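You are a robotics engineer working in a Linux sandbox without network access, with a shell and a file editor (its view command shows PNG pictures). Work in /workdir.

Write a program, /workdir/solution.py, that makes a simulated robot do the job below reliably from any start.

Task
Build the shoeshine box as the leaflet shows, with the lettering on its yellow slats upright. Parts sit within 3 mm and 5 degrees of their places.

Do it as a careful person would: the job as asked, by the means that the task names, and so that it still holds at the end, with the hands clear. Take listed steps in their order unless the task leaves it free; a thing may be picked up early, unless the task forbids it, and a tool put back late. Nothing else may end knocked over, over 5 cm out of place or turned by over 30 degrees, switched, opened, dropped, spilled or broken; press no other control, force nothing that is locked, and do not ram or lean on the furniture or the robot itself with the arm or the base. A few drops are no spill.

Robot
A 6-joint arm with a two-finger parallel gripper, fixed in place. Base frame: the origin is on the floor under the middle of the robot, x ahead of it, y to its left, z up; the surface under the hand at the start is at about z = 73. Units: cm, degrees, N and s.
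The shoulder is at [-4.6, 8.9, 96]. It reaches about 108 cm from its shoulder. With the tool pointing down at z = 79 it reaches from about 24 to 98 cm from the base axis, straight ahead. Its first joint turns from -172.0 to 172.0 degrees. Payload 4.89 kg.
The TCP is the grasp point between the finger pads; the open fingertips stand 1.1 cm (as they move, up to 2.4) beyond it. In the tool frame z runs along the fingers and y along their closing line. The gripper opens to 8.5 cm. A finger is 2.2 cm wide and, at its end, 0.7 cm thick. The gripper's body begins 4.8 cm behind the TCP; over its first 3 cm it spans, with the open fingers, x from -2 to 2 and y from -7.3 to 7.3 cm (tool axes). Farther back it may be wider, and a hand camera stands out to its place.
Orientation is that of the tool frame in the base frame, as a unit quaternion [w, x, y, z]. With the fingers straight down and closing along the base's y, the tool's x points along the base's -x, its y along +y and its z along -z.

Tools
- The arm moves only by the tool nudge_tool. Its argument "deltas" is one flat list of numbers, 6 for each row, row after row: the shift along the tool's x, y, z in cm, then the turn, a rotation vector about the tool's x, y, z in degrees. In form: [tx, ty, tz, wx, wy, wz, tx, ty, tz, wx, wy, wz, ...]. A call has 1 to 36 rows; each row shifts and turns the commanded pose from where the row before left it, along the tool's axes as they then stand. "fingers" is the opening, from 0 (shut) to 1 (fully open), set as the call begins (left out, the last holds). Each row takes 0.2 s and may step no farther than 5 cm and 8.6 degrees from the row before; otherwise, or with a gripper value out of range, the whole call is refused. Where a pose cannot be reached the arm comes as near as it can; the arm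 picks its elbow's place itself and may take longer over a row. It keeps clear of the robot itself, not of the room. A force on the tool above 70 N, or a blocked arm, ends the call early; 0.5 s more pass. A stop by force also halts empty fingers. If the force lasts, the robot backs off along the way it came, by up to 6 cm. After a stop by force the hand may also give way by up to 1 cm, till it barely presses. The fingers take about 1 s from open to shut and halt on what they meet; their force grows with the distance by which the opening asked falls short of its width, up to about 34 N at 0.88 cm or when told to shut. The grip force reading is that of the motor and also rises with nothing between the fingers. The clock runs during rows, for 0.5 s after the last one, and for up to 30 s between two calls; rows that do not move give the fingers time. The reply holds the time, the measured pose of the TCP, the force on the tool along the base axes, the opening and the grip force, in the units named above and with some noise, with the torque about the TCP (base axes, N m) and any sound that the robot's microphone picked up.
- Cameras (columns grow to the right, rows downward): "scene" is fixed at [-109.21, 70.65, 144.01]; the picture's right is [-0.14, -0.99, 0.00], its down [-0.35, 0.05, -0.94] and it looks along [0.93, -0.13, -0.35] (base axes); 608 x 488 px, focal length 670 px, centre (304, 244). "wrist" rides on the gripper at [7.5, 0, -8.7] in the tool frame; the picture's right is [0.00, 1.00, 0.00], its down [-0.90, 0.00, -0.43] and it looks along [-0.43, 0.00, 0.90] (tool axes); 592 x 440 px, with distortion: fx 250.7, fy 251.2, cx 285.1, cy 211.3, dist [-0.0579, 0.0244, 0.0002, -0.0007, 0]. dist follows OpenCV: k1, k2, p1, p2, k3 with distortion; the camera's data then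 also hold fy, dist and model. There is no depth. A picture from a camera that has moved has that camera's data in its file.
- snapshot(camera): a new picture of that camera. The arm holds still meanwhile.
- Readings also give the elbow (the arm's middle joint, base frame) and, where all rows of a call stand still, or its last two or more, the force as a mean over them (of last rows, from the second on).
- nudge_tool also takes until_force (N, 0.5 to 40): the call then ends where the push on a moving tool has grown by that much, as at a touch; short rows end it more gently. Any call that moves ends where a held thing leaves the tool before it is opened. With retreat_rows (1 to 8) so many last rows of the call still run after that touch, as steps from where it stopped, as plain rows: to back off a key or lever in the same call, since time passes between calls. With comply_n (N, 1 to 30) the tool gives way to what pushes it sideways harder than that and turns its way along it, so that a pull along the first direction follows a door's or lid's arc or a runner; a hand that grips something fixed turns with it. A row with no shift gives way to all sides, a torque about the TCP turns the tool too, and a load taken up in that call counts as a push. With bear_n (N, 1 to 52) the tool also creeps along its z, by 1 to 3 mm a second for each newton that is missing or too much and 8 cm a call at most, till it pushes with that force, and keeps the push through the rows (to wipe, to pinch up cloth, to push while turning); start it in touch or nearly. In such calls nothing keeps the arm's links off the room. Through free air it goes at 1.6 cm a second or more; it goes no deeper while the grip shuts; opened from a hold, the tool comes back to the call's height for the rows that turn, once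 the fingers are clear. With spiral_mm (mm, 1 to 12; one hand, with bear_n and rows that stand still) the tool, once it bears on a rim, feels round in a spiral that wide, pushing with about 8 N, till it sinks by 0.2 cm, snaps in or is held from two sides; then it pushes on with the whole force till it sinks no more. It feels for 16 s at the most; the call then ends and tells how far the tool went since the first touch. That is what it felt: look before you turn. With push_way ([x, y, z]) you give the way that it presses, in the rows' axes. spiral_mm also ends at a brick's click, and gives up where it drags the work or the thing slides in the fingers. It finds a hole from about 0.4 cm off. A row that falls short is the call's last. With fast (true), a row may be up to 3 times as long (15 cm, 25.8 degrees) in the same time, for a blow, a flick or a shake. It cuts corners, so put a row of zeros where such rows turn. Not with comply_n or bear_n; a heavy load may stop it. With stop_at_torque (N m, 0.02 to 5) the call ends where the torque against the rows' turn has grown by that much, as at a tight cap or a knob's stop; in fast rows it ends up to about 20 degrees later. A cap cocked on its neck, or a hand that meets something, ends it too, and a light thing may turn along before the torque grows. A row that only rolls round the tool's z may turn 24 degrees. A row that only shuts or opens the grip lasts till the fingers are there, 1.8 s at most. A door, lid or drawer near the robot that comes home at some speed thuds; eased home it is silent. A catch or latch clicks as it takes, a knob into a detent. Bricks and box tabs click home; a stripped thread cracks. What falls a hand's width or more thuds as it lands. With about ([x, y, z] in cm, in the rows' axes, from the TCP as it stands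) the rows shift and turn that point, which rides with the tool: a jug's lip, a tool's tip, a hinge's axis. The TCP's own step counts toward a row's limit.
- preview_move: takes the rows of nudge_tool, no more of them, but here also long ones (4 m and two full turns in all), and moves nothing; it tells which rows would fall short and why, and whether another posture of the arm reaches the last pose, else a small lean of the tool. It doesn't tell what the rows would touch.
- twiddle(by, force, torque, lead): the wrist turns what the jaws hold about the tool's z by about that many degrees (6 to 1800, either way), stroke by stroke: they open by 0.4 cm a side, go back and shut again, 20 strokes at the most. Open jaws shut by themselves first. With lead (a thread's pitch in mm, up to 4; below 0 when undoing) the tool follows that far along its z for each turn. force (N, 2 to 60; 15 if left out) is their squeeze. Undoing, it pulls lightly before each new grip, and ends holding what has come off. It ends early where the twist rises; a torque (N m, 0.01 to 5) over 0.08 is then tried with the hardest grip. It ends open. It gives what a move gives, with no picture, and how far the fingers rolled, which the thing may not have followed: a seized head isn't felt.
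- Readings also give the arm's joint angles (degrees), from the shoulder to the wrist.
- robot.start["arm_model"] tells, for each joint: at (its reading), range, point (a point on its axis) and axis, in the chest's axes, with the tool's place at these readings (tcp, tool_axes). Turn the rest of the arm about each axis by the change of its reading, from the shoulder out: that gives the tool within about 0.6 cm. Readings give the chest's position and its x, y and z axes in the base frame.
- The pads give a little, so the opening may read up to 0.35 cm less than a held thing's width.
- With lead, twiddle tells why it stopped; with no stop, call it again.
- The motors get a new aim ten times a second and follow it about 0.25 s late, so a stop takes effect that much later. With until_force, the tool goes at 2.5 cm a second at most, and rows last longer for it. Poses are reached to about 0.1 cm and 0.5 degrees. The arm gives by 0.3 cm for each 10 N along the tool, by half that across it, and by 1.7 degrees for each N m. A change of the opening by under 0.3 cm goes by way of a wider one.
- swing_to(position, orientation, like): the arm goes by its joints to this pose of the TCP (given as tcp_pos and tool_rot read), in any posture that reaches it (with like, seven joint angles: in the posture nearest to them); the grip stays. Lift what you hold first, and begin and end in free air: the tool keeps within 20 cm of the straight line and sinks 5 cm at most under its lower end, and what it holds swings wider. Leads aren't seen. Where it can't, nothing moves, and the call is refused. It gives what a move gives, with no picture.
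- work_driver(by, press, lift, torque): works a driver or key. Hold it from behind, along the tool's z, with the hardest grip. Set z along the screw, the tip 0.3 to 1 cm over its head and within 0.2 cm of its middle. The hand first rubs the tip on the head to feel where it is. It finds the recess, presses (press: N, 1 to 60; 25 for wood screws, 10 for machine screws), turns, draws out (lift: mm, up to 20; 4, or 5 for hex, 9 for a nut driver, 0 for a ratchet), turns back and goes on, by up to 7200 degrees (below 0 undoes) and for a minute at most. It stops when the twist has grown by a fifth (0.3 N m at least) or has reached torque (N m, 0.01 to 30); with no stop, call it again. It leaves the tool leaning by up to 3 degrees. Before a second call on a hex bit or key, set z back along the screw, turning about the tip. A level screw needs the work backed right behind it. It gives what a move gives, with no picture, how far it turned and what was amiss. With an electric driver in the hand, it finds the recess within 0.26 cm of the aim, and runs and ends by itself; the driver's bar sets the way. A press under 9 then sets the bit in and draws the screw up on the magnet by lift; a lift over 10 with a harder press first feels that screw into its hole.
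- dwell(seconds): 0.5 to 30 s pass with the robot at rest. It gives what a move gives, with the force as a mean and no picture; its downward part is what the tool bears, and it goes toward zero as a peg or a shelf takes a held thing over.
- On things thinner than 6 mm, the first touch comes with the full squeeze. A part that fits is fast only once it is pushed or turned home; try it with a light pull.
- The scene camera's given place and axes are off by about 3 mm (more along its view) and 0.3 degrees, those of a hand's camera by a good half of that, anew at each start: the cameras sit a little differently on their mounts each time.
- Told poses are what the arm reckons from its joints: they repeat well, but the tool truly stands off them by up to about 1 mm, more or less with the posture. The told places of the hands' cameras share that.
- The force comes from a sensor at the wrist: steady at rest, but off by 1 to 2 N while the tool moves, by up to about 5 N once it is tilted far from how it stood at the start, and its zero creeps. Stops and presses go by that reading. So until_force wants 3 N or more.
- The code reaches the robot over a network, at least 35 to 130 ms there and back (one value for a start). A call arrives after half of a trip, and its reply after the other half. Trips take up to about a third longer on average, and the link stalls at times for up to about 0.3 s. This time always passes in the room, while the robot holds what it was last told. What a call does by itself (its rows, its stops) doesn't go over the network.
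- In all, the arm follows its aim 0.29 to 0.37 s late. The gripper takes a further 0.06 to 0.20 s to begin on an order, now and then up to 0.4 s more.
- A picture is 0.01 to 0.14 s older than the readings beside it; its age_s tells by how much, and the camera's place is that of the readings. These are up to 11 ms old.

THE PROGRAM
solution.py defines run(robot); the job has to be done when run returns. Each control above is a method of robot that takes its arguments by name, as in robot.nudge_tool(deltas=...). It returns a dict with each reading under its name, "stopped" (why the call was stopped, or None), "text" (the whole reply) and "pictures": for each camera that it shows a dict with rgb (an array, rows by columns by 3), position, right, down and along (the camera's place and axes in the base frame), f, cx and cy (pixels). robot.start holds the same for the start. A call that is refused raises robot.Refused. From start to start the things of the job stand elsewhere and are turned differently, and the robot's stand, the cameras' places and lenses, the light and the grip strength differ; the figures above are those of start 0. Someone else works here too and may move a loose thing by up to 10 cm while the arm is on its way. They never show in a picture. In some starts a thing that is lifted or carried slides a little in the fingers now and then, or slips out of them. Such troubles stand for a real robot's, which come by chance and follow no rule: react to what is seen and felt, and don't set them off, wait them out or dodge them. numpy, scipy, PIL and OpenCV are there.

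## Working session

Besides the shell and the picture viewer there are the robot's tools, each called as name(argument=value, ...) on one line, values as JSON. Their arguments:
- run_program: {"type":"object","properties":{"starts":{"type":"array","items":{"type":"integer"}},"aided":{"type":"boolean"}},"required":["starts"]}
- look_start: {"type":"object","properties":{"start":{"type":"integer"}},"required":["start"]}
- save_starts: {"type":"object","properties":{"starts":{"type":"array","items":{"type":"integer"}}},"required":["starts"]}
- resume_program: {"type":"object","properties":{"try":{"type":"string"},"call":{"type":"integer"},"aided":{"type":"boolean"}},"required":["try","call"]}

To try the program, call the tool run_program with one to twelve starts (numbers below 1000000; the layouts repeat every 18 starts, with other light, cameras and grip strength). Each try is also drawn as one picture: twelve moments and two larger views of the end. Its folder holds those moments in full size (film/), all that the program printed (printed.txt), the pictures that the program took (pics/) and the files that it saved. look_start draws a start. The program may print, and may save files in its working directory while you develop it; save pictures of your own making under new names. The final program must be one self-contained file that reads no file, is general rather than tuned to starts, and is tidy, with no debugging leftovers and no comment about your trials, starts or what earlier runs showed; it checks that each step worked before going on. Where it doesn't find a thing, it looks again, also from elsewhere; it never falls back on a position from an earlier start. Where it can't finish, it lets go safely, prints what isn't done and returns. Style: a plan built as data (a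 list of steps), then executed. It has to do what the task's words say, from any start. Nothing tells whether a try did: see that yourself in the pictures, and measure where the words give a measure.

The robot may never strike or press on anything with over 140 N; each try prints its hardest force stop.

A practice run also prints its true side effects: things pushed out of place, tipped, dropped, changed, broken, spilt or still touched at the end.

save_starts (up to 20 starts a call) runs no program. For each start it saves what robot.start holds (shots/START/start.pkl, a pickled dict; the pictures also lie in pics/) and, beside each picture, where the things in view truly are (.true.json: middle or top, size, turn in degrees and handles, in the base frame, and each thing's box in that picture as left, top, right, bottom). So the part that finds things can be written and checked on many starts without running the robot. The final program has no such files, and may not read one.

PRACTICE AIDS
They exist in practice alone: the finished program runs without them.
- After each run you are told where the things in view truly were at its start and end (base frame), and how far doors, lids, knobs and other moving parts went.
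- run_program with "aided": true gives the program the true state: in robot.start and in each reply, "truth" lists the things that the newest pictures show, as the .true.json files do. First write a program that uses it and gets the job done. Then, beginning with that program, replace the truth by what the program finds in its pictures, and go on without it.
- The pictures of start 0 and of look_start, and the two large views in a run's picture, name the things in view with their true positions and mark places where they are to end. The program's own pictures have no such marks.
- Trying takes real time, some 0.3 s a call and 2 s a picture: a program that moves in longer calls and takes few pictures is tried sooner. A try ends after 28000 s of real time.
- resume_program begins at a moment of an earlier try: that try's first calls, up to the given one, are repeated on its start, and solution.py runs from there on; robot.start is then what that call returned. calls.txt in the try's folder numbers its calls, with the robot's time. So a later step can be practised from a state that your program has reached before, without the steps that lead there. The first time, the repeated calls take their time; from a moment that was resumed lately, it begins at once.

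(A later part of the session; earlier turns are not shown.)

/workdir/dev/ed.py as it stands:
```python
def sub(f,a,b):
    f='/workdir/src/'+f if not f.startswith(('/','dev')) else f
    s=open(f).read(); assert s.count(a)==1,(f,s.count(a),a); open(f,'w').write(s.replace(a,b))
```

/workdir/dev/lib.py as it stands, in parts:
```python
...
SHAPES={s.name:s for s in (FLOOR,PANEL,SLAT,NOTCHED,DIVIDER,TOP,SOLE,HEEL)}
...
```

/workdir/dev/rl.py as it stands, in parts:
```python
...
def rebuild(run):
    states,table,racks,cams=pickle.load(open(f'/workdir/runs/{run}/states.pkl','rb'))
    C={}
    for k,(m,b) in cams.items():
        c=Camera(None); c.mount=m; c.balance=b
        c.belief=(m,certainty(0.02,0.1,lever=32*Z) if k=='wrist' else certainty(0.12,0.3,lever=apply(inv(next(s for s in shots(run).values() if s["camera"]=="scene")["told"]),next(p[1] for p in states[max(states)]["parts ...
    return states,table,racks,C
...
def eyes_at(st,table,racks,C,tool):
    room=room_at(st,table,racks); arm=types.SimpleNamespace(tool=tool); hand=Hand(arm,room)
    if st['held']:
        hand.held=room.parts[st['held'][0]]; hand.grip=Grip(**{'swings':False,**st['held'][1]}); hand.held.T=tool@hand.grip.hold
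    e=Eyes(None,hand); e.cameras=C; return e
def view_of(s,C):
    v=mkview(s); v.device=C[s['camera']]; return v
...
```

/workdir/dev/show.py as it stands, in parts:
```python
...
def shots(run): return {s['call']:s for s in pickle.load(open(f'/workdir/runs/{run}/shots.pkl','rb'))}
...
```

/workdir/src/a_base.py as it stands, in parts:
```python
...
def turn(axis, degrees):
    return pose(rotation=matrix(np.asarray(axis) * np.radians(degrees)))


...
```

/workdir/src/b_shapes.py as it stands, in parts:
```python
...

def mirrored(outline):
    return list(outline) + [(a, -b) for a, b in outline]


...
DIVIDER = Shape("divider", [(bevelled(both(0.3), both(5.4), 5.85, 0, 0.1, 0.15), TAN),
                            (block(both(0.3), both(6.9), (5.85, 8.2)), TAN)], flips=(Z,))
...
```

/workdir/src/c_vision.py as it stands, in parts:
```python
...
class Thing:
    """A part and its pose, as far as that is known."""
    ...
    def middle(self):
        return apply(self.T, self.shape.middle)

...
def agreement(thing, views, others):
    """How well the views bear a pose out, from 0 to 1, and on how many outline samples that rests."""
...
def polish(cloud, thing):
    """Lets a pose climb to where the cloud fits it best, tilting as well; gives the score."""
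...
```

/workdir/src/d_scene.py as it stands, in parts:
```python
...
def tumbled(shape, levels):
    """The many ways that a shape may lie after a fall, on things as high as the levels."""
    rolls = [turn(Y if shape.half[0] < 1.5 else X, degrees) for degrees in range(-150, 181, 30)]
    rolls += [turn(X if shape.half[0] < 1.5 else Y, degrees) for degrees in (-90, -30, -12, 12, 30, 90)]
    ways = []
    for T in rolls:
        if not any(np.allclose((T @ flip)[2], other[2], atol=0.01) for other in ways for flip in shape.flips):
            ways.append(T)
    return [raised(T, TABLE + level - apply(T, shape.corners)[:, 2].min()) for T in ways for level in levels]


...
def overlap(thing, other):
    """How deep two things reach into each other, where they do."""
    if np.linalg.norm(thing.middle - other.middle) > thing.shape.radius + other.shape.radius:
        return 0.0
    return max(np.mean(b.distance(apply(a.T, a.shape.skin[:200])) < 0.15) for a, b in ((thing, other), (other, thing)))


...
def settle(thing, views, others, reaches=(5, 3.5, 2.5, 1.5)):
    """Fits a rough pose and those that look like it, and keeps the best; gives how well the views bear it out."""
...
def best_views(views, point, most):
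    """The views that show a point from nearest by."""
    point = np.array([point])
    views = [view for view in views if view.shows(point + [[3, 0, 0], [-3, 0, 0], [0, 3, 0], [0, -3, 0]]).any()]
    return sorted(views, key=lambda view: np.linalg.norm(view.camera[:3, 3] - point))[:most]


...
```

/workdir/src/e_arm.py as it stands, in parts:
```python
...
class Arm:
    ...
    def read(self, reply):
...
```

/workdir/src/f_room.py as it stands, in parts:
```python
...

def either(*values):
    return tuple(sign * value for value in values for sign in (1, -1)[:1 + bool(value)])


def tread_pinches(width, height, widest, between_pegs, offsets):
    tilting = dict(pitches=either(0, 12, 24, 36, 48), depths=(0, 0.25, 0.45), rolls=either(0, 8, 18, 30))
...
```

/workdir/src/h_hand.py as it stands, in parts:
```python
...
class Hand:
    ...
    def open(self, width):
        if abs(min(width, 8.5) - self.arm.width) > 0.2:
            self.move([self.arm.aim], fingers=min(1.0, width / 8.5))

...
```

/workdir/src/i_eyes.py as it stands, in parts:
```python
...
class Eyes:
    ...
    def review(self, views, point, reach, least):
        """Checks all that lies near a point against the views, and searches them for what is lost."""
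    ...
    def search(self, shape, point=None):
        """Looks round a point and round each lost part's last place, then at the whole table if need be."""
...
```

```bash
cd /workdir && for s in 64 65 46 ; do echo == $s; sed -n '/DROP/,$p' runs/019_start$s/log.txt | grep -E "DROP|TRUTH|NOTE|JOB|found|closed|sits|set_down|loose" | cut -c1-140 | head -30; done
```

```text
== 64
[256] DROP divider [48.  36.2 97.6]
[257] TRUTH divider [46.7, 39.8, 78.3] 115.0 82 off [ -1.31   3.56 -19.34]
[259] NOTE first divider: the divider slipped out of the fingers
[292]   found divider [46.7 39.9 78.3] -65 up [ 0.83 -0.54  0.14] 0.81
[292] first divider JOB hang_up divider [46.7 39.9 78.3] tilt 82 cost 3.6 w 2.35 3.0 slant 34 1s
[302]   closed 2.32 [-1.43  1.11  0.1 ] [ 0.02  0.06 -0.13]
[306] TRUTH divider [46.4, 39.0, 78.4] 140.0 78 off [ -0.1   -0.54 -12.34]
[307] NOTE first divider: the divider slipped out of the fingers
[340]   found divider [18.2 69.9 76.8] -45 up [-0.11  0.   -0.99] 0.49
[340] first divider JOB park top board [13.2 66.4 75.1] tilt 0 cost 0.8 w 5.6 7.6 slant 0 2s
[344]   loose divider True [(0.01, 58)] [0. 0. 0.] [-0. -0. -0.]
[344] NOTE first divider: things have shifted about the top board
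[374]   found divider [75.6 41.3 79.8] 48 up [-0.08 -1.    0.02] 0.43
[374] first divider JOB insert divider [68.8 27.1 77.6] tilt 1 cost 2.3 w 0.6 2.6 slant 1 1s
[385]   closed 0.6 [-0.73 -0.41  0.84] [-0.01  0.07 -0.02]
[407]   sits first divider True [(0.89, 82), (0.81, 39)] [0.05 0.04 0.02] [-0.2  0.2  0. ]
[407] second divider JOB insert divider [72.2 23.7 77.6] tilt 1 cost 2.3 w 0.6 2.6 slant 1 1s
[419]   closed 0.6 [-0.74 -0.66  0.84] [-0.03 -0.03  0.13]
[432] TRUTH notched slat [48.7, 32.9, 79.8] 40.0 0 off [-0.24 -0.33 -0.06]
[432] TRUTH divider [45.9, 38.6, 78.4] 154.0 82 off [-3.1  -2.64 -4.21]
[432] TRUTH divider [41.0, 34.2, 78.7] -140.0 0 off [-0.21 -0.41 -0.02]
[433] TRUTH end panel [36.5, 30.5, 81.4] 40.0 3 off [-0.44 -0.5   0.03]
[436] TRUTH divider [45.6, 38.4, 78.5] 157.0 82 off [-3.4  -2.84 -3.68]
[437] TRUTH end panel [36.3, 30.3, 81.4] 40.0 6 off [-0.64 -0.7   0.03]
[439] TRUTH divider [45.5, 38.3, 78.6] 161.0 84 off [-3.71 -2.89 -2.95]
[456] TRUTH notched slat [40.5, 41.9, 79.8] -140.0 0 off [-0.47 -0.44 -0.04]
[456] TRUTH divider [45.4, 38.3, 78.6] 164.0 85 off [-3.59 -2.76 -3.03]
[457] TRUTH notched slat [48.3, 32.6, 80.2] 41.0 2 off [-0.51 -0.53  0.35]
[461] NOTE second divider: the divider cannot reach its seat as it is held
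[461]   set_down
== 65
[255] DROP divider [44.7 30.6 97.5]
[256] TRUTH divider [43.0, 29.7, 82.3] -170.0 62 off [ -1.63  -0.9  -15.24]
[258] NOTE first divider: the divider slipped out of the fingers
[270]   found divider [29.4 46.6 76.6] -45 up [ 0.56  0.   -0.83] 0.52
[270] first divider JOB park divider [29.4 46.6 76.6] tilt 34 cost 2.4 w 0.6 2.6 slant 41 1s
[273] NOTE first divider: the divider is not where it was
[293]   found divider [13.4 58.7 77. ] 129 up [ 0.85 -0.09 -0.52] 0.45
[293] first divider JOB park top board [16.7 62.7 75.1] tilt 0 cost 1.7 w 5.6 7.6 slant 0 2s
[297]   loose divider True [(0.08, 100)] [0. 0. 0.] [0. 0. 0.]
[297] NOTE first divider: things have shifted about the top board
[339]   found divider [42.9 29.7 82.3] 10 up [ 0.8  -0.37  0.47] 0.88
[339] NOTE first divider: no part can be taken to its seat
[348] NOTE first divider: no part can be taken to its seat
[357] NOTE first divider: no part can be taken to its seat
[359] NOTE Not done: first divider, second divider, third divider
== 46
[250] DROP divider [43.9 35.3 97.9]
[251] TRUTH divider [42.6, 34.6, 82.3] -163.0 65 off [ -1.24  -0.73 -15.6 ]
[253] NOTE first divider: the divider slipped out of the fingers
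[264]   found divider [25.3 49.  76.5] -44 up [ 0.47  0.01 -0.89] 0.46
[264] first divider JOB park divider [25.3 49.  76.5] tilt 28 cost 2.4 w 0.6 2.6 slant 36 1s
[267] NOTE first divider: the divider is not where it was
[308]   found divider [42.5 34.6 82.3] 17 up [ 0.84 -0.34  0.42] 0.86
[308] first divider JOB drag divider [42.5 34.6 82.3] tilt 65 [2.3  1.93 0.  ] 1s
[313] TRUTH end panel [36.5, 30.5, 81.4] 40.0 4 off [-0.32 -0.32  0.03]
[314] TRUTH end panel [36.2, 30.3, 81.4] 40.0 6 off [-0.62 -0.52  0.03]
[326]   found divider [42.5 34.6 82.1] 17 up [ 0.95 -0.19  0.25] 0.9
[326] NOTE first divider: no part can be taken to its seat
[336] NOTE first divider: no part can be taken to its seat
[346] NOTE first divider: no part can be taken to its seat
[356] NOTE first divider: no part can be taken to its seat
[359] NOTE Not done: first divider, second divider, third divider
```

```bash
cd /workdir && python dev/rp.py 019_start65 345 6 2>&1 | grep -v "^Trace\|^  " | cut -c1-150 | head -30; python dev/rp.py 019_start46 309 6 2>&1 | cut -c1-150 | head -18; sed -n 285,399p src/c_vision.py; sed -n 60,171p src/d_scene.py
```

```text
divider [42.905 29.736 82.305] [ 0.801 -0.374  0.467] lift True finite 108
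1.8 w2.35 o4.3 b0.90 slant 37 swing False fits [1, 0, 0, 0, 0] post [0, 1, 1] seat [False, False]
1.8 w2.35 o4.3 b0.90 slant 37 swing False fits [1, 0, 0, 0, 0] post [0, 1, 1] seat [False, False]
1.8 w2.35 o4.3 b0.90 slant 37 swing False fits [0, 0, 1, 1, 1] post [1, 1, 1] seat [False, False]
1.8 w2.35 o4.3 b0.90 slant 37 swing False fits [0, 0, 1, 1, 1] post [1, 1, 1] seat [False, False]
2.5 w2.35 o4.6 b0.90 slant 31 swing False fits [0, 0, 1, 1, 1] post [1, 1, 1] seat [False, False]
2.5 w2.35 o4.6 b0.90 slant 31 swing False fits [0, 0, 1, 1, 1] post [1, 1, 1] seat [False, False]
2.5 w2.35 o4.6 b0.90 slant 31 swing False fits [1, 1, 0, 1, 1] post [1, 1, 1] seat [False, False]
2.5 w2.35 o4.6 b0.90 slant 31 swing False fits [1, 1, 0, 1, 1] post [1, 1, 1] seat [False, False]
2.6 w2.35 o4.3 b0.65 slant 37 swing False fits [1, 1, 0, 0, 0] post [0, 1, 1] seat [False, False]
2.6 w2.35 o4.3 b0.65 slant 37 swing False fits [1, 1, 0, 0, 0] post [0, 1, 1] seat [False, False]
2.6 w2.35 o4.3 b0.65 slant 37 swing False fits [0, 0, 1, 1, 1] post [1, 1, 1] seat [False, False]
2.6 w2.35 o4.3 b0.65 slant 37 swing False fits [0, 0, 1, 1, 1] post [1, 1, 1] seat [False, False]
divider [75.608 20.114 77.657] [-0.008  0.001  1.   ] lift True finite 624
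0.0 w0.6 o2.6 b2.40 slant 0 swing False fits [1, 1, 1, 1, 1] post [1, 1, 1] seat [False, False]
0.0 w0.6 o2.6 b2.40 slant 0 swing False fits [1, 1, 1, 1, 1] post [1, 1, 1] seat [False, False]
0.3 w0.6 o2.6 b2.40 slant 0 swing False fits [1, 1, 1, 1, 1] post [1, 1, 1] seat [False, False]
0.3 w0.6 o2.6 b2.40 slant 0 swing False fits [1, 1, 1, 1, 1] post [1, 1, 1] seat [False, False]
0.6 w0.6 o2.6 b2.40 slant 0 swing False fits [1, 1, 1, 1, 1] post [1, 1, 1] seat [False, False]
0.6 w0.6 o2.6 b2.40 slant 0 swing False fits [1, 1, 1, 1, 1] post [1, 1, 1] seat [False, False]
0.8 w0.6 o2.6 b1.70 slant 0 swing False fits [1, 1, 1, 1, 1] post [1, 1, 1] seat [False, False]
0.8 w0.6 o2.6 b1.70 slant 0 swing False fits [1, 1, 1, 1, 1] post [1, 1, 1] seat [False, False]
0.9 w0.6 o2.6 b2.40 slant 0 swing False fits [1, 1, 1, 1, 1] post [1, 1, 1] seat [False, False]
0.9 w0.6 o2.6 b2.40 slant 0 swing False fits [1, 1, 1, 1, 1] post [1, 1, 1] seat [False, False]
1.0 w0.6 o1.8 b2.40 slant 0 swing False fits [1, 1, 1, 1, 1] post [1, 1, 1] seat [False, False]
1.0 w0.6 o1.8 b2.40 slant 0 swing False fits [1, 1, 1, 1, 1] post [1, 1, 1] seat [False, False]
divider [72.231 23.479 77.645] [-0.013  0.     1.   ] lift True finite 624
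0.0 w0.6 o2.6 b2.40 slant 1 swing False fits [1, 1, 1, 1, 1] post [1, 1, 1] seat [False, False]
0.0 w0.6 o2.6 b2.40 slant 1 swing False fits [1, 1, 1, 1, 1] post [1, 1, 1] seat [False, False]
0.3 w0.6 o2.6 b2.40 slant 1 swing False fits [1, 1, 1, 1, 1] post [1, 1, 1] seat [False, False]
divider [42.543 34.629 82.269] [ 0.842 -0.335  0.422] lift False finite 108
1.6 w2.35 o4.3 b0.90 slant 33 swing False fits [1, 1, 1, 1, 1] post [1, 1, 1] seat [False, False]
1.6 w2.35 o4.3 b0.90 slant 33 swing False fits [1, 1, 1, 1, 1] post [1, 1, 1] seat [False, False]
1.6 w2.35 o4.3 b0.90 slant 33 swing False fits [0, 0, 0, 1, 1] post [1, 1, 1] seat [False, False]
1.6 w2.35 o4.3 b0.90 slant 33 swing False fits [0, 0, 0, 1, 1] post [1, 1, 1] seat [False, False]
2.3 w2.35 o4.6 b0.90 slant 27 swing False fits [0, 0, 0, 1, 1] post [1, 1, 1] seat [False, False]
2.3 w2.35 o4.6 b0.90 slant 27 swing False fits [0, 0, 0, 1, 1] post [1, 1, 1] seat [False, False]
2.3 w2.35 o4.6 b0.90 slant 27 swing False fits [1, 1, 1, 1, 1] post [1, 1, 1] seat [False, False]
2.3 w2.35 o4.6 b0.90 slant 27 swing False fits [1, 1, 1, 1, 1] post [1, 1, 1] seat [False, False]
2.4 w2.35 o4.3 b0.65 slant 33 swing False fits [1, 1, 1, 1, 1] post [1, 1, 1] seat [False, False]
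2.4 w2.35 o4.3 b0.65 slant 33 swing False fits [1, 1, 1, 1, 1] post [1, 1, 1] seat [False, False]
2.4 w2.35 o4.3 b0.65 slant 33 swing False fits [0, 0, 0, 1, 1] post [1, 1, 1] seat [False, False]
2.4 w2.35 o4.3 b0.65 slant 33 swing False fits [0, 0, 0, 1, 1] post [1, 1, 1] seat [False, False]
divider [68.731 26.964 77.565] [-0.013 -0.     1.   ] lift True finite 624
0.0 w0.6 o2.6 b2.40 slant 1 swing False fits [1, 1, 1, 1, 1] post [1, 1, 1] seat [False, False]
0.0 w0.6 o2.6 b2.40 slant 1 swing False fits [1, 1, 1, 1, 1] post [1, 1, 1] seat [False, False]
0.3 w0.6 o2.6 b2.40 slant 1 swing False fits [1, 1, 1, 1, 1] post [1, 1, 1] seat [False, False]
0.3 w0.6 o2.6 b2.40 slant 1 swing False fits [1, 1, 1, 1, 1] post [1, 1, 1] seat [False, False]
                                       view.project(apply(thing.T, thing.shape.skin[keep]))[0]))
    edges, faces = np.concatenate(edges), np.concatenate(faces)
    return edges.sum() / (len(edges) + 5) * min(1.0, (faces.sum() + 1) / (len(faces) + 2) / 0.6), len(edges)


# ---------------------------------------------------------------- finding shapes

class Cloud:
    """How much each spot above the table has each colour, taken over several views."""

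    def __init__(self, views, low=LOW, high=HIGH, without=()):
        self.low = np.r_[low, TABLE - 1.0]
        self.count = ((np.r_[high, TABLE + 19.0] - self.low) / CELL).astype(int) + 1
        total = np.zeros((*self.count[::-1], 8), np.float32)
        for view in views:
            rows, columns = np.indices(view.size[::-1])
            steep = -unit(view.rays(np.c_[columns.ravel(), rows.ravel()]))[:, 2].reshape(rows.shape)
            weight = np.float32(view.clear_of(without) * np.clip(steep, 0, 1) ** 2)
            layers = np.dstack(view.layers[:EDGE] + [view.edges(), np.full_like(view.clear, 255)]) * weight[..., None]
            halves = [np.ascontiguousarray(half, np.uint8) for half in np.dsplit(layers, 2)]
            for k in range(self.count[2]):
                plane = np.c_[CELL * np.eye(4, 2), np.r_[self.low + k * CELL * Z, 1]]
                warp = view.lens @ inv(view.camera)[:3] @ plane
                for i, half in enumerate(halves):
                    total[k, ..., 4 * i:4 * i + 4] += cv2.warpPerspective(
                        half, warp, tuple(self.count[:2]), flags=cv2.WARP_INVERSE_MAP | cv2.INTER_LINEAR)
        self.values = np.ascontiguousarray(np.moveaxis(total[..., :7] / (total[..., 7:] + 40), 3, 0))

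    def spots(self, colour, height, least):
        """The places at a height that have a colour."""
        k = min(int(round((height - self.low[2]) / CELL)), self.count[2] - 1)
        j, i = np.nonzero(self.values[colour, k] > least)
        return self.low + CELL * np.c_[i, j, np.full(len(i), k)]

    def cells(self, points, colours):
        i, j, k = np.moveaxis(np.rint(points / CELL).astype(int), -1, 0)
        return ((colours * self.count[2] + k) * self.count[1] + j) * self.count[0] + i

    def smooth(self, points, colours):
        i, j, k = np.moveaxis((points - self.low) / CELL, -1, 0)
        stack = self.values.reshape(-1, *self.values.shape[2:])
        k = np.clip(k, 0, self.count[2] - 1) + colours * self.count[2]
        return ndimage.map_coordinates(stack, [k, j, i], order=1, prefilter=False)


def template(shape, attitude):
    """Points of a shape and around it, with the colours that they should and should not have."""
    colour, R = shape.colours[0], attitude[:3, :3]
    rng = np.random.default_rng(0)
    upper = shape.edge_normals @ R[2]
    rim = rng.permutation(np.flatnonzero((upper.max(1) > 0.4) & (shape.edge_colour == colour)))[:60]
    side = shape.edge_normals[rim, upper[rim].argmin(1)]
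    inside = shape.edge[rim] - 0.1 * side
    around = shape.edge[rim] + 0.08 * shape.radius ** 0.5 * 3 * side + 0.3 * R[2]
    skin = np.flatnonzero((shape.skin_normal @ R[2] > -0.5) & (shape.skin_colour == colour))[:50]
    rubber = np.flatnonzero((shape.skin_normal @ R[2] > 0.7) & (shape.skin_colour == DARK))[:30]
    around = around[shape.distance(around) > 0.3]
    groups = [(inside, colour, 0.4), (shape.skin[skin], colour, 0.4), (around, colour, -0.6),
              (shape.edge[rim], EDGE, 0.5), (around + 0.5 * R[2], EDGE, -0.3)]
    if len(rubber):
        core = shape.middle + 0.7 * (shape.skin[rubber] - shape.middle)
        groups = [(inside, colour, 1.0), (core, colour, -0.8), (around, colour, -0.5), (shape.edge[rim], EDGE, 0.5)]
    if shape is LEAFLET:
        sheet = shape.skin[(shape.skin[:, 2] < 8) & (shape.skin_normal[:, 1] < -0.5)][:80]
        foot = block(np.linspace(-20, 20, 30), [0], [0])
        groups = [(foot, EDGE, 0.4), (sheet, PAPER, 0.9), (foot - 1.5 * Y, PAPER, -0.4), (foot - 1.5 * Y, EDGE, -0.3)]
        for x in both(21):
            side = np.linspace((x, 0, 0), (x, 7.4, 15.9), 16)
            groups += [(side, EDGE, 0.4), (side[:6] * (1.08, 1, 0), PAPER, -0.2)]
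    return (np.vstack([g[0] for g in groups]), np.concatenate([np.full(len(g[0]), g[1]) for g in groups]),
            np.concatenate([np.full(len(g[0]), g[2] / len(g[0])) for g in groups]))


def search(cloud, shape, attitude, most):
    """The best places and turns for a shape that lies in a given way, with their scores."""
    points, colours, weights = template(shape, attitude)
    points = apply(attitude, points)
    sure = np.flatnonzero((weights > 0) & (colours == colours[0]))
    anchor = points[sure[np.linalg.norm(points[sure] - points[sure].mean(0), axis=1).argmin()]]
    spots = cloud.spots(colours[0], anchor[2], 0.25)
    if not len(spots):
        return []
    bases = cloud.cells(spots - cloud.low, 0)
    symmetric = any(abs((attitude @ flip @ inv(attitude))[2, 2] - 1) < 0.01 for flip in shape.flips[1:])
    yaws = np.arange(0, 180 if symmetric else 360, np.clip(35 / shape.radius, 2, 8))
    values = cloud.values.ravel()
    scores = np.array([values.take(bases[:, None] + cloud.cells(apply(turn(Z, yaw), points - anchor), colours),
                                   mode="clip") @ np.float32(weights) for yaw in yaws])
    found = []
    for flat in np.argsort(-scores.ravel())[:6000]:
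        i, j = divmod(flat, len(spots))
        T = pose([*spots[j, :2], anchor[2]]) @ turn(Z, yaws[i]) @ pose(-anchor) @ attitude
        if scores[i, j] < max(0.1, 0.4 * scores.max()) or len(found) == most:
            break
        middle = apply(T, shape.middle)
        if all(shape.distance([apply(inv(other), middle)])[0] > 0.8 for _, other in found):
            found.append((scores[i, j], T))
    return found


def polish(cloud, thing):
    """Lets a pose climb to where the cloud fits it best, tilting as well; gives the score."""
    points, colours, weights = template(thing.shape, thing.T)
    rng = np.random.default_rng(0)
    arms = np.maximum(np.ptp(thing.shape.corners, axis=0)[[1, 0, 0]], np.ptp(thing.shape.corners, axis=0)[[2, 2, 1]])
    spread = np.r_[0.4, 0.4, 0.4, 0.9 / arms]
    for shrink in 0.85 ** np.arange(12):
        steps = rng.normal(size=(50, 6)) * spread * shrink
        turns = Rotation.from_rotvec(steps[:, 3:] @ thing.T[:3, :3].T)
        local = (points - thing.shape.middle) @ thing.T[:3, :3].T
        trials = np.einsum("nij,pj->npi", turns.as_matrix(), local) + (thing.middle + steps[:, :3])[:, None]
        scores = cloud.smooth(trials, colours) @ weights
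        best = np.argsort(-scores)[:8]
        thing.T = thing.motion(np.r_[steps[best, :3].mean(0), turns[best].as_rotvec().mean(0)]) @ thing.T
    return scores[best].mean()
            total -= (unit(shade.ravel()) @ unit(ink.ravel())) * abs(toward)
    return total


def settle(thing, views, others, reaches=(5, 3.5, 2.5, 1.5)):
    """Fits a rough pose and those that look like it, and keeps the best; gives how well the views bear it out."""
    shape, quality = thing.shape, -1.0
    for twist in [np.eye(4)] + ([REVERSALS[shape]] if shape in REVERSALS else []) + SLIPS.get(shape, []):
        trial = Thing(shape, thing.T @ twist)
        fit([trial], views, others, reaches)
        value = agreement(trial, views, others)[0]
        if value + 0.025 * (trial.T - thing.T)[2, 2] > quality:
            quality, thing.T = value, trial.T
        if quality < 0.15:
            break
    if shape is SLAT and lettering(thing, views, others) < -0.15 * thing.T[2, 2]:
        thing.T = thing.T @ turn(X, 180)
    return quality


def check_way_round(thing, views, others):
    """Reverses a pose if the views clearly show the thing the other way round."""
    if thing.shape is SLAT and lettering(thing, views, others) < -0.2:
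        thing.T = thing.T @ turn(X, 180)
    elif thing.shape in REVERSALS:
        twin = Thing(thing.shape, thing.T @ REVERSALS[thing.shape])
        others = [other for other in others if other is not thing]
        fit([twin], views, others, (6, 4, 2.5, 1.5), {twin: (twin.T, certainty(0.15, 1.2))})
        if agreement(twin, views, others)[0] > agreement(thing, views, others)[0] + 0.08:
            thing.T = twin.T


def cameras_of(views):
    return list(dict.fromkeys(view.device for view in views))


def best_fit(thing, views, others, starts, weight, favour=0.03):
    """Fits from several poses and keeps the best, the first one in case of doubt; gives its agreement."""
    others, cameras, results = [other for other in others if other is not thing], cameras_of(views), []
    for T in starts:
        trial = Thing(thing.shape, T)
        for camera in cameras:
            camera.mount = camera.belief[0]
        fit([trial], views, others, (7, 4.5, 2.5, 1.5), {trial: (T, weight)}, cameras)
        values, counts = np.transpose([agreement(trial, [view], others) for view in views])
        counts = np.minimum(counts, 30)
        results.append((values @ counts / max(counts.sum(), 20), trial.T, [camera.mount for camera in cameras]))
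    quality, thing.T, mounts = max(results, key=lambda entry: entry[0] + favour * (entry is results[0]))
    for camera, mount in zip(cameras, mounts):
        camera.mount = mount
    return quality


def best_views(views, point, most):
    """The views that show a point from nearest by."""
    point = np.array([point])
    views = [view for view in views if view.shows(point + [[3, 0, 0], [-3, 0, 0], [0, 3, 0], [0, -3, 0]]).any()]
    return sorted(views, key=lambda view: np.linalg.norm(view.camera[:3, 3] - point))[:most]


def find(shape, count, attitudes, cloud, views, others, least=0.3):
    """Up to count things of a shape that the views show, besides the others."""
    rough = sorted((entry for attitude in attitudes for entry in search(cloud, shape, attitude, count + 3)),
                   key=lambda entry: -entry[0])
    trials = []
    for score, T in rough[:3 * count + 4 + len(attitudes) // 3]:
        thing = Thing(shape, T)
        trials += [(score, Thing(shape, T)), (polish(cloud, thing), thing)]
    found = []
    for _, thing in sorted(trials, key=lambda entry: -entry[0]):
        sure = [other for quality, other in found if quality > 0.7]
        if len(sure) >= count or any(overlap(thing, other) > 0.3 for other in sure + others):
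            continue
        around = others + sure
        quality = settle(thing, best_views(views, thing.middle, 7), around)
        if thing.corners[:, 2].min() > TABLE - 1.0:
            found.append((quality, thing))
    result = []
    for quality, thing in sorted(found, key=lambda entry: -entry[0]):
        if quality > least and len(result) < count and all(overlap(thing, other) < 0.3 for other in others + result):
            result.append(thing)
    return result


def find_leaflet(cloud, parts):
    """The leaflet, which faces the parts and stands clear of them."""
    middles = np.array([part.middle for part in parts])
    for _, T in search(cloud, LEAFLET, lying(0.0), 12):
        leaflet = Thing(LEAFLET, T)
        if leaflet.distance(middles).min() > 0 and apply(inv(T), middles)[:, 1].mean() < -5:
            return leaflet


def find_racks(views, things):
    """Spots at which something low and brown stands on the table, besides the things."""
    return Cloud(views, without=things).spots(BROWN, TABLE + 1.0, 0.42)


def white_balance(device, views):
    """Sets a camera's colour cast so that the table is grey."""
    grid = block(range(-10, 90, 2), range(-10, 100, 2), [TABLE])
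    grid = grid[np.abs(np.hypot(grid[:, 0], grid[:, 1]) - 65) < 20]
    colours = np.vstack([view.at(cv2.blur(view.image, (5, 5)), view.project(grid[view.shows(grid)])[0])
                         for view in views])
    colours = colours[(colours.mean(1) > 25) & (colours.mean(1) < 200)]
    colours, grey = colours / colours.mean(1, keepdims=True), np.ones(3)
    for radius in (0.2, 0.12, 0.07, 0.05, 0.05):
        near = colours[np.linalg.norm(colours - grey, axis=1) < radius]
        grey = np.median(near, 0) if len(near) > 20 else grey
    device.balance = 1 / grey
    for view in views:
        view.paint()
```

```bash
cd /workdir && python dev/show.py 019_start65 262 264 266 268 2>&1 | tail -2; cp v/show.png v/s1.png;  python dev/show.py 019_start58 259 261 263 265 2>&1 | tail -2; grep -n "" dev/show.py | head -40
```

```text
1:# usage: show.py RUN call [call ...]  -> v/show.png with the believed poses drawn
2:exec(open('/workdir/dev/lib.py').read())
3:SH=dict(SHAPES,leaflet=LEAFLET)
4:def mkview(s):
5:    v=View.__new__(View); v.device=Camera(None); v.device.mount=s['mount']; v.device.balance=s['balance']
6:    v.tool,v.width,v.told,v.f,v.centre=s['tool'],s['width'],s['told'],s['f'],s['centre']
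7:    v.lens=np.array([[v.f,0,v.centre[0]],[0,v.f,v.centre[1]],[0,0,1]])
8:    v.image=cv2.imdecode(s['jpg'],1).astype(np.float32); v.size=np.array(v.image.shape[1::-1])
9:    v.clear=np.unpackbits(s['clear'])[:v.size.prod()].reshape(v.size[::-1]); v.paint(); return v
10:def shots(run): return {s['call']:s for s in pickle.load(open(f'/workdir/runs/{run}/shots.pkl','rb'))}
11:def things_of(s): return [Thing(SH[n],T) for n,T,h in s['things']]
12:if __name__=='__main__':
13:    S=shots(sys.argv[1]); ims=[]; args=sys.argv[2:]
14:    plain='-p' in args; zoom='-z' in args; args=[a for a in args if a[0]!='-']
15:    if not args: print([(c,s['camera'][0]) for c,s in S.items()]); sys.exit()
16:    for a in args:
17:        c=min(S,key=lambda c:abs(c-int(a))); s=S[c]; v=mkview(s)
18:        im=draw(v,[] if plain else things_of(s),scale=3 if zoom else 2)
19:        if s['camera']=='scene':
20:            u,w=(v.project(s['tool'][:3,3]-[0,0,8])[0]*(3 if zoom else 2)).astype(int); u=np.clip(u,240,im.shape[1]-240); w=np.clip(w,180,im.shape[0]-180)
21:            im=im[w-180:w+180,u-240:u+240]
22:        elif zoom:
23:            u,w=(v.project(apply(s['tool'],[0,0,4]))[0]*3).astype(int); w=np.clip(w,345,im.shape[0]-345); im=im[w-345:w+345,u-460:u+460]
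24:        im=cv2.resize(im,(800,600) if len(args)<5 else (600,450),interpolation=cv2.INTER_AREA)
25:        cv2.putText(im,str(c),(5,25),0,0.8,(0,255,255),2); ims.append(im)
26:    n=2 if len(ims)<5 else 3; n=min(n,len(ims))
27:    while len(ims)%n: ims.append(ims[0]*0)
28:    cv2.imwrite('/workdir/v/show.png',np.vstack([np.hstack(ims[i:i+n]) for i in range(0,len(ims),n)]))
```

View /workdir/v/s1.png

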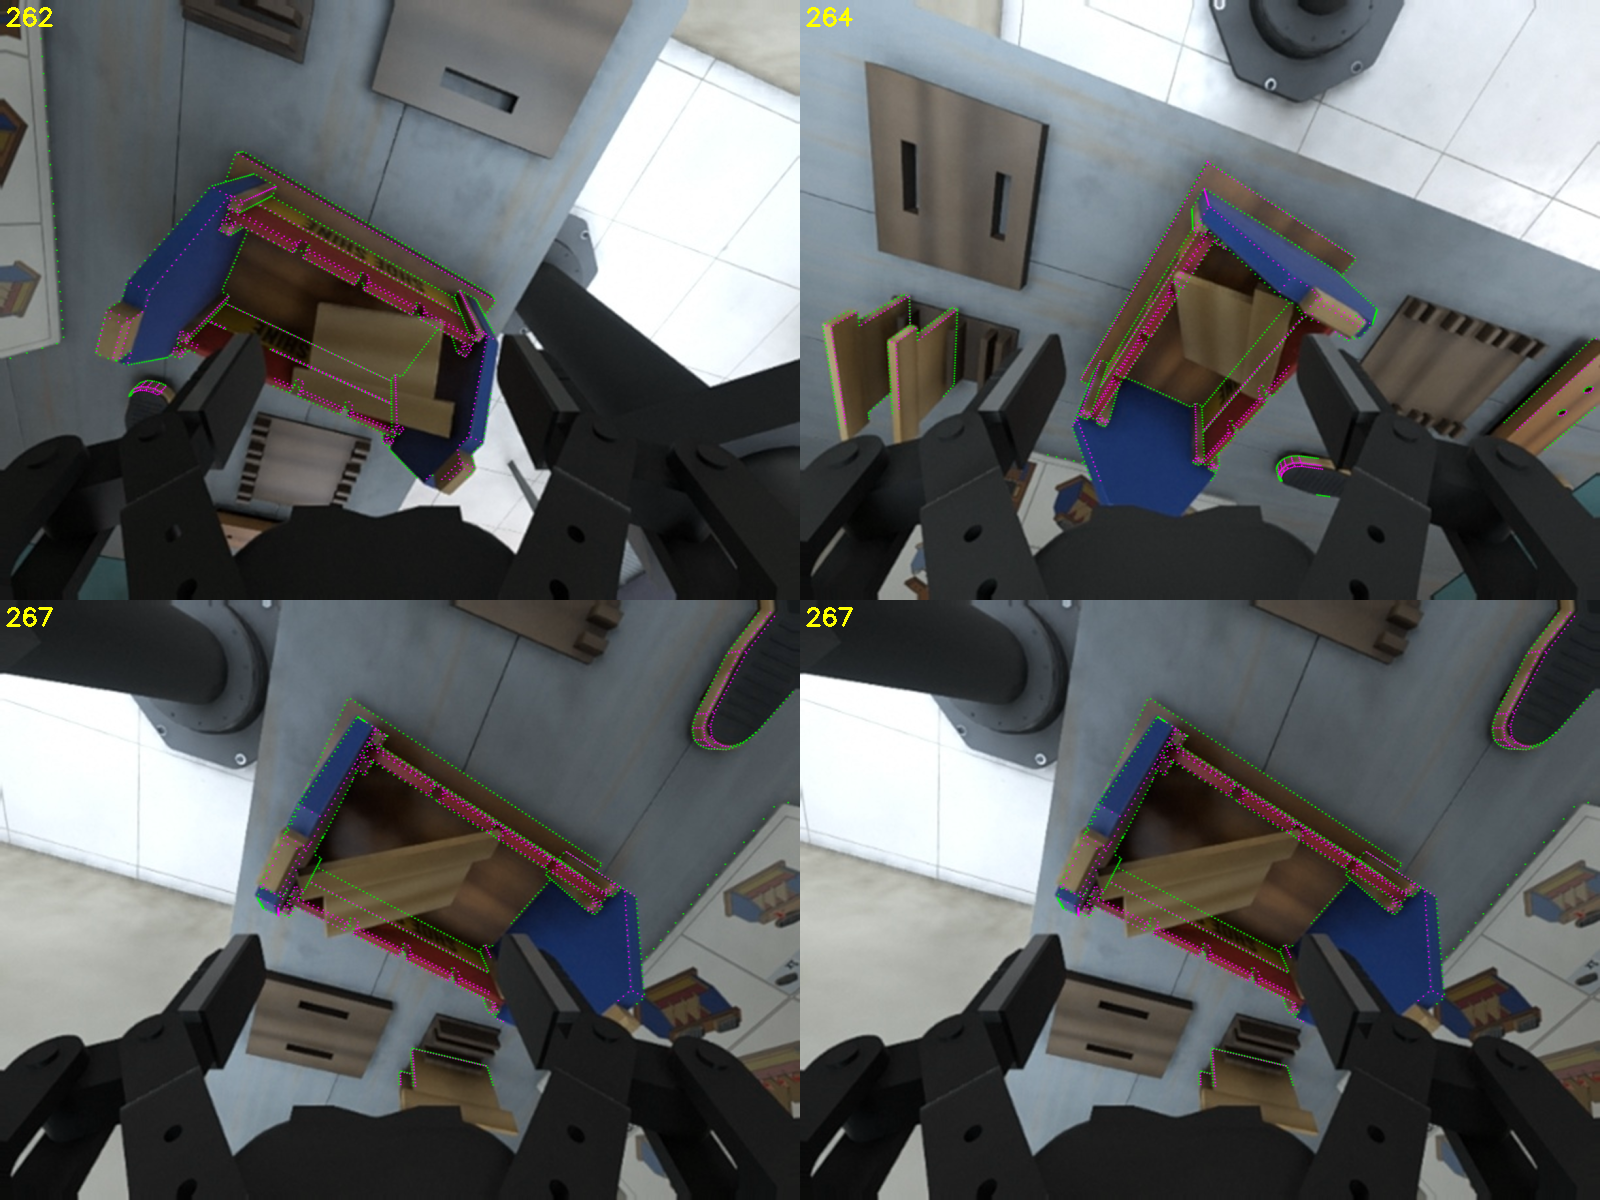

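```bash
cd /workdir && ls runs | tr '\n' ' '; grep -l "slipped out" runs/*/log.txt | wc -l; cat > dev/rs.py <<'EOF'
# replays the first search after each slip: rs.py RUN...
import sys; _b=sys.argv[1:]; sys.argv=['x','lib']
exec(open('/workdir/dev/rl.py').read())
import re
for run in _b:
    S=shots(run); states,table,racks,C=rebuild(run); lines=open(f'/workdir/runs/{run}/log.txt').read().split('\n')
    for i,l in enumerate(lines):
        if 'slipped out' not in l: continue
        c=int(re.match(r'\[(\d+)',l)[1]); calls=[k for k in sorted(S) if k>c][:4]
        name=re.search(r': the (.*) slipped',l)[1]
        tr=[m for m in lines[max(0,i-6):i+3] if 'TRUTH '+name in m]
        if len(calls)<4 or any(S[k]['camera']!='wrist' for k in calls) or calls[-1]>c+14: continue
        e=eyes_at(states[calls[0]],table,racks,C,S[calls[-1]]['tool']); views=[view_of(S[k],C) for k in calls]
        lost=[p for p in e.room.parts if p.lost]; point=np.mean([S[k]['tool'][:3,3] for k in calls],0); t=time.time()
        e.review(views,point,23.0,float(os.environ.get('LEAST',0.45)))
        print(run,c,tr[-1].split('TRUTH')[1].split('off')[0] if tr else name,'=>',*[('LOST' if p.lost else f'{p.middle.round(1)} tilt {np.degrees(np.arccos(p.T[2,2])):.0f} q {agreement(p,views,e.room.things)[0]:.2f}') for p in lost if p.shape.name==name],f'{time.time()-t:.0f}s',flush=True)
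EOF
ls runs/*/states.pkl | wc -l; (python dev/rs.py 019_start{55,56,58} > /tmp/a.txt 2>&1 &); python dev/rs.py 019_start{64,65,46} > /tmp/b.txt 2>&1; sleep 20; cat /tmp/a.txt /tmp/b.txt
```

```text
002_start4 003_start4 004_start4 005_start4 006_start18 006_start19 006_start20 006_start21 006_start23 006_start4 007_start24 007_start25 007_start26 007_start27 007_start28 007_start29 007_start30 007_start31 007_start32 007_start33 007_start34 007_start35 008_start4 009_start4 010_start19 010_start23 010_start28 010_start4 011_start28 012_start19 012_start20 012_start23 012_start28 012_start29 012_start4 013_start19 014_start18 014_start20 014_start21 014_start25 014_start28 014_start30 015_start36 015_start37 015_start38 015_start39 015_start40 015_start41 015_start42 015_start43 016_start46 016_start47 016_start49 016_start50 017_start54 017_start55 017_start56 017_start57 017_start58 017_start59 017_start60 017_start61 017_start62 017_start63 017_start64 017_start65 018_start54 018_start55 018_start56 018_start57 018_start58 018_start59 019_start46 019_start55 019_start56 019_start58 019_start64 019_start65 24
42
019_start55 276  divider [40.2, 45.9, 81.8] -14.0 29  => [40.2 45.9 81.8] tilt 29 q 0.79 16s
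019_start55 330  divider [62.2, 34.6, 77.6] -45.0 0  => [62.1 34.5 77.6] tilt 0 q 0.81 1s
019_start55 395  divider [58.7, 44.3, 75.0] -45.0 91  => [58.7 44.3 75. ] tilt 91 q 0.84 13s
019_start56 256  divider [76.4, 46.1, 78.0] -100.0 79  => [72.5 37.4 77.7] tilt 3 q 0.64 7s
019_start56 465 divider => [39.8 46.5 79.9] tilt 0 q 0.78 15s
019_start58 255  divider [39.9, 39.6, 80.7] -162.0 76  => LOST 21s
019_start64 259  divider [46.7, 39.8, 78.3] 115.0 82  => [46.7 39.9 78.3] tilt 81 q 0.77 17s
019_start64 307  divider [46.4, 39.0, 78.4] 140.0 78  => LOST 19s
019_start64 1280 divider => [72.7 24.2 77.6] tilt 0 q 0.78 1s
019_start65 258  divider [43.0, 29.7, 82.3] -170.0 62  => [42.9 29.7 82.3] tilt 62 q 0.85 15s
019_start46 253  divider [42.6, 34.6, 82.3] -163.0 65  => [42.5 34.6 82.2] tilt 65 q 0.88 16s
```

```bash
cd /workdir && cp -r src old/src_019 && cat > /tmp/e11.py <<'EOF'
exec(open('dev/ed.py').read())
sub('d_scene.py','''    rolls = [turn(Y if shape.half[0] < 1.5 else X, degrees) for degrees in range(-150, 181, 30)]
    rolls += [turn(X if shape.half[0] < 1.5 else Y, degrees) for degrees in (-90, -30, -12, 12, 30, 90)]
    ways = []
    for T in rolls:
        if not any(np.allclose((T @ flip)[2], other[2], atol=0.01) for other in ways for flip in shape.flips):
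            ways.append(T)
''','''    across, along = (Y, X) if shape.half[0] < 1.5 else (X, Y)
    slopes = either(0, 12, 26, 42, 60, 90) if shape.radius > 10.4 else either(0, 20, 42, 65, 90)
    ways = []
    for slope, roll in itertools.product(slopes, range(-150, 181, 30)):
        T = turn(across, slope) @ turn(along, roll) if shape is DIVIDER else turn(along, slope) @ turn(across, roll)
        if all((T @ flip)[2] @ other[2] < 0.985 for other in ways for flip in shape.flips):
            ways.append(T)
''')
EOF
python - <<'EOF'
exec(open('/workdir/dev/lib.py').read())
for s in SHAPES.values(): print(s.name,s.half,round(s.radius,1),len(tumbled(s,[0])))
EOF
```

```text
floor board [13.5  8.2  0.8] 15.8 10
end panel [1.   7.4  8.05] 10.1 18
yellow slat [10.35  0.4   1.75] 10.5 10
notched slat [10.35  0.4   1.75] 10.5 10
divider [0.3 6.9 4.1] 8.0 10
top board [12.8  2.8  0.7] 13.1 7
sole tread [5.35 2.85 1.2 ] 5.7 18
heel tread [3.7  2.55 1.5 ] 4.4 18
```

```bash
cd /workdir && cat > /tmp/e11.py <<'EOF'
exec(open('dev/ed.py').read())
sub('d_scene.py','''    rolls = [turn(Y if shape.half[0] < 1.5 else X, degrees) for degrees in range(-150, 181, 30)]
    rolls += [turn(X if shape.half[0] < 1.5 else Y, degrees) for degrees in (-90, -30, -12, 12, 30, 90)]
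    ways = []
    for T in rolls:
        if not any(np.allclose((T @ flip)[2], other[2], atol=0.01) for other in ways for flip in shape.flips):
            ways.append(T)
''','''    long = shape.half[0] > 10
    slopes, rolls = either(0, 12, 26, 42, 60) if long else either(0, 22, 45, 68, 90), np.arange(0, 360, 30 if long else 22.5)
    ways = []
    for T in (turn(Y, slope) @ turn(X, roll) for slope in slopes for roll in rolls):
        if all((T @ flip)[2] @ other[2] < (0.98 if long else 0.95) for other in ways for flip in shape.flips):
            ways.append(T)
''')
sub('d_scene.py','''    for score, T in rough[:3 * count + 4 + len(attitudes) // 3]:
        thing = Thing(shape, T)
        trials += [(score, Thing(shape, T)), (polish(cloud, thing), thing)]
    found = []
    for _, thing in sorted(trials, key=lambda entry: -entry[0]):
        sure = [other for quality, other in found if quality > 0.7]
        if len(sure) >= count or any(overlap(thing, other) > 0.3 for other in sure + others):
            continue
        around = others + sure
        quality = settle(thing, best_views(views, thing.middle, 7), around)
''','''    for score, T in rough[:3 * count + 4 + len(attitudes) // 3]:
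        thing = Thing(shape, T)
        trials += [(score, Thing(shape, T)), (polish(cloud, thing), thing)]
    found, tried = [], []
    for _, thing in sorted(trials, key=lambda entry: -entry[0]):
        sure = [other for quality, other in found if quality > 0.7]
        if len(sure) >= count or len(tried) == 30 + 6 * count:
            break
        if (any(overlap(thing, other) > 0.3 for other in sure + others)
                or sum(np.linalg.norm(thing.middle - middle) < 3 for middle in tried) > 11):
            continue
        tried.append(thing.middle)
        quality = settle(thing, best_views(views, thing.middle, 7), others + sure)
''')
sub('f_room.py','''def either(*values):
    return tuple(sign * value for value in values for sign in (1, -1)[:1 + bool(value)])


''','')
sub('b_shapes.py','''def mirrored(outline):''','''def either(*values):
    return tuple(sign * value for value in values for sign in (1, -1)[:1 + bool(value)])


def mirrored(outline):''')
sub('dev/rs.py','''t=time.time()
''','''t=time.time(); point=point+float(os.environ.get('OFF',0))
''')
EOF
python /tmp/e11.py; (python dev/rs.py 019_start{55,56,58} 018_start{56,57,58,59} > /tmp/a.txt 2>&1 &); python dev/rs.py 019_start{64,65,46} > /tmp/b.txt 2>&1;  OFF=0.23 python dev/rs.py 019_start{64,65,46} >> /tmp/b.txt 2>&1; sleep 10; cat /tmp/a.txt /tmp/b.txt
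```

```text
019_start55 276  divider [40.2, 45.9, 81.8] -14.0 29  => [40.2 45.9 81.8] tilt 29 q 0.79 53s
019_start55 330  divider [62.2, 34.6, 77.6] -45.0 0  => [62.1 34.5 77.6] tilt 0 q 0.81 1s
019_start55 395  divider [58.7, 44.3, 75.0] -45.0 91  => [58.7 44.3 75. ] tilt 91 q 0.84 44s
019_start56 256  divider [76.4, 46.1, 78.0] -100.0 79  => [76.5 46.1 78. ] tilt 79 q 0.82 11s
019_start56 465 divider => [39.3 46.7 79.9] tilt 8 q 0.63 38s
019_start58 255  divider [39.9, 39.6, 80.7] -162.0 76  => [39.9 39.6 80.9] tilt 75 q 0.54 42s
018_start56 40  end panel [48.3, 40.6, 75.6] -116.0 90  => [48.4 40.6 75.5] tilt 90 q 0.68 14s
018_start56 106  end panel [37.5, 40.4, 75.6] -63.0 90  => [37.6 40.3 75.5] tilt 90 q 0.72 51s
018_start57 41  end panel [51.0, 40.5, 75.4] -94.0 86  => [50.9 40.6 75.3] tilt 86 q 0.72 11s
018_start57 136  end panel [69.1, 21.6, 75.0] 135.0 103  => [69.1 21.6 74.9] tilt 103 q 0.79 11s
018_start58 42  end panel [35.8, 15.2, 75.0] -45.0 90  => [36.  15.2 74.9] tilt 90 q 0.64 14s
018_start59 41  end panel [55.4, 36.4, 75.6] -13.0 90  => [55.4 36.4 75.5] tilt 90 q 0.74 11s
018_start59 137  end panel [47.7, -6.5, 7.4] -27.0 90  => LOST 3s
019_start64 259  divider [46.7, 39.8, 78.3] 115.0 82  => [46.7 39.9 78.3] tilt 82 q 0.79 44s
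019_start64 307  divider [46.4, 39.0, 78.4] 140.0 78  => [46.4 39.1 78.4] tilt 78 q 0.83 45s
019_start64 1280 divider => [72.7 24.2 77.6] tilt 0 q 0.78 1s
019_start65 258  divider [43.0, 29.7, 82.3] -170.0 62  => [42.9 29.7 82.3] tilt 62 q 0.85 47s
019_start46 253  divider [42.6, 34.6, 82.3] -163.0 65  => [42.5 34.6 82.2] tilt 65 q 0.88 50s
019_start64 259  divider [46.7, 39.8, 78.3] 115.0 82  => [46.7 39.9 78.3] tilt 82 q 0.78 34s
019_start64 307  divider [46.4, 39.0, 78.4] 140.0 78  => [46.4 39.1 78.4] tilt 78 q 0.83 35s
019_start64 1280 divider => [72.7 24.2 77.6] tilt 0 q 0.77 1s
019_start65 258  divider [43.0, 29.7, 82.3] -170.0 62  => [42.9 29.7 82.3] tilt 62 q 0.85 34s
019_start46 253  divider [42.6, 34.6, 82.3] -163.0 65  => [42.5 34.6 82.2] tilt 65 q 0.88 35s
```

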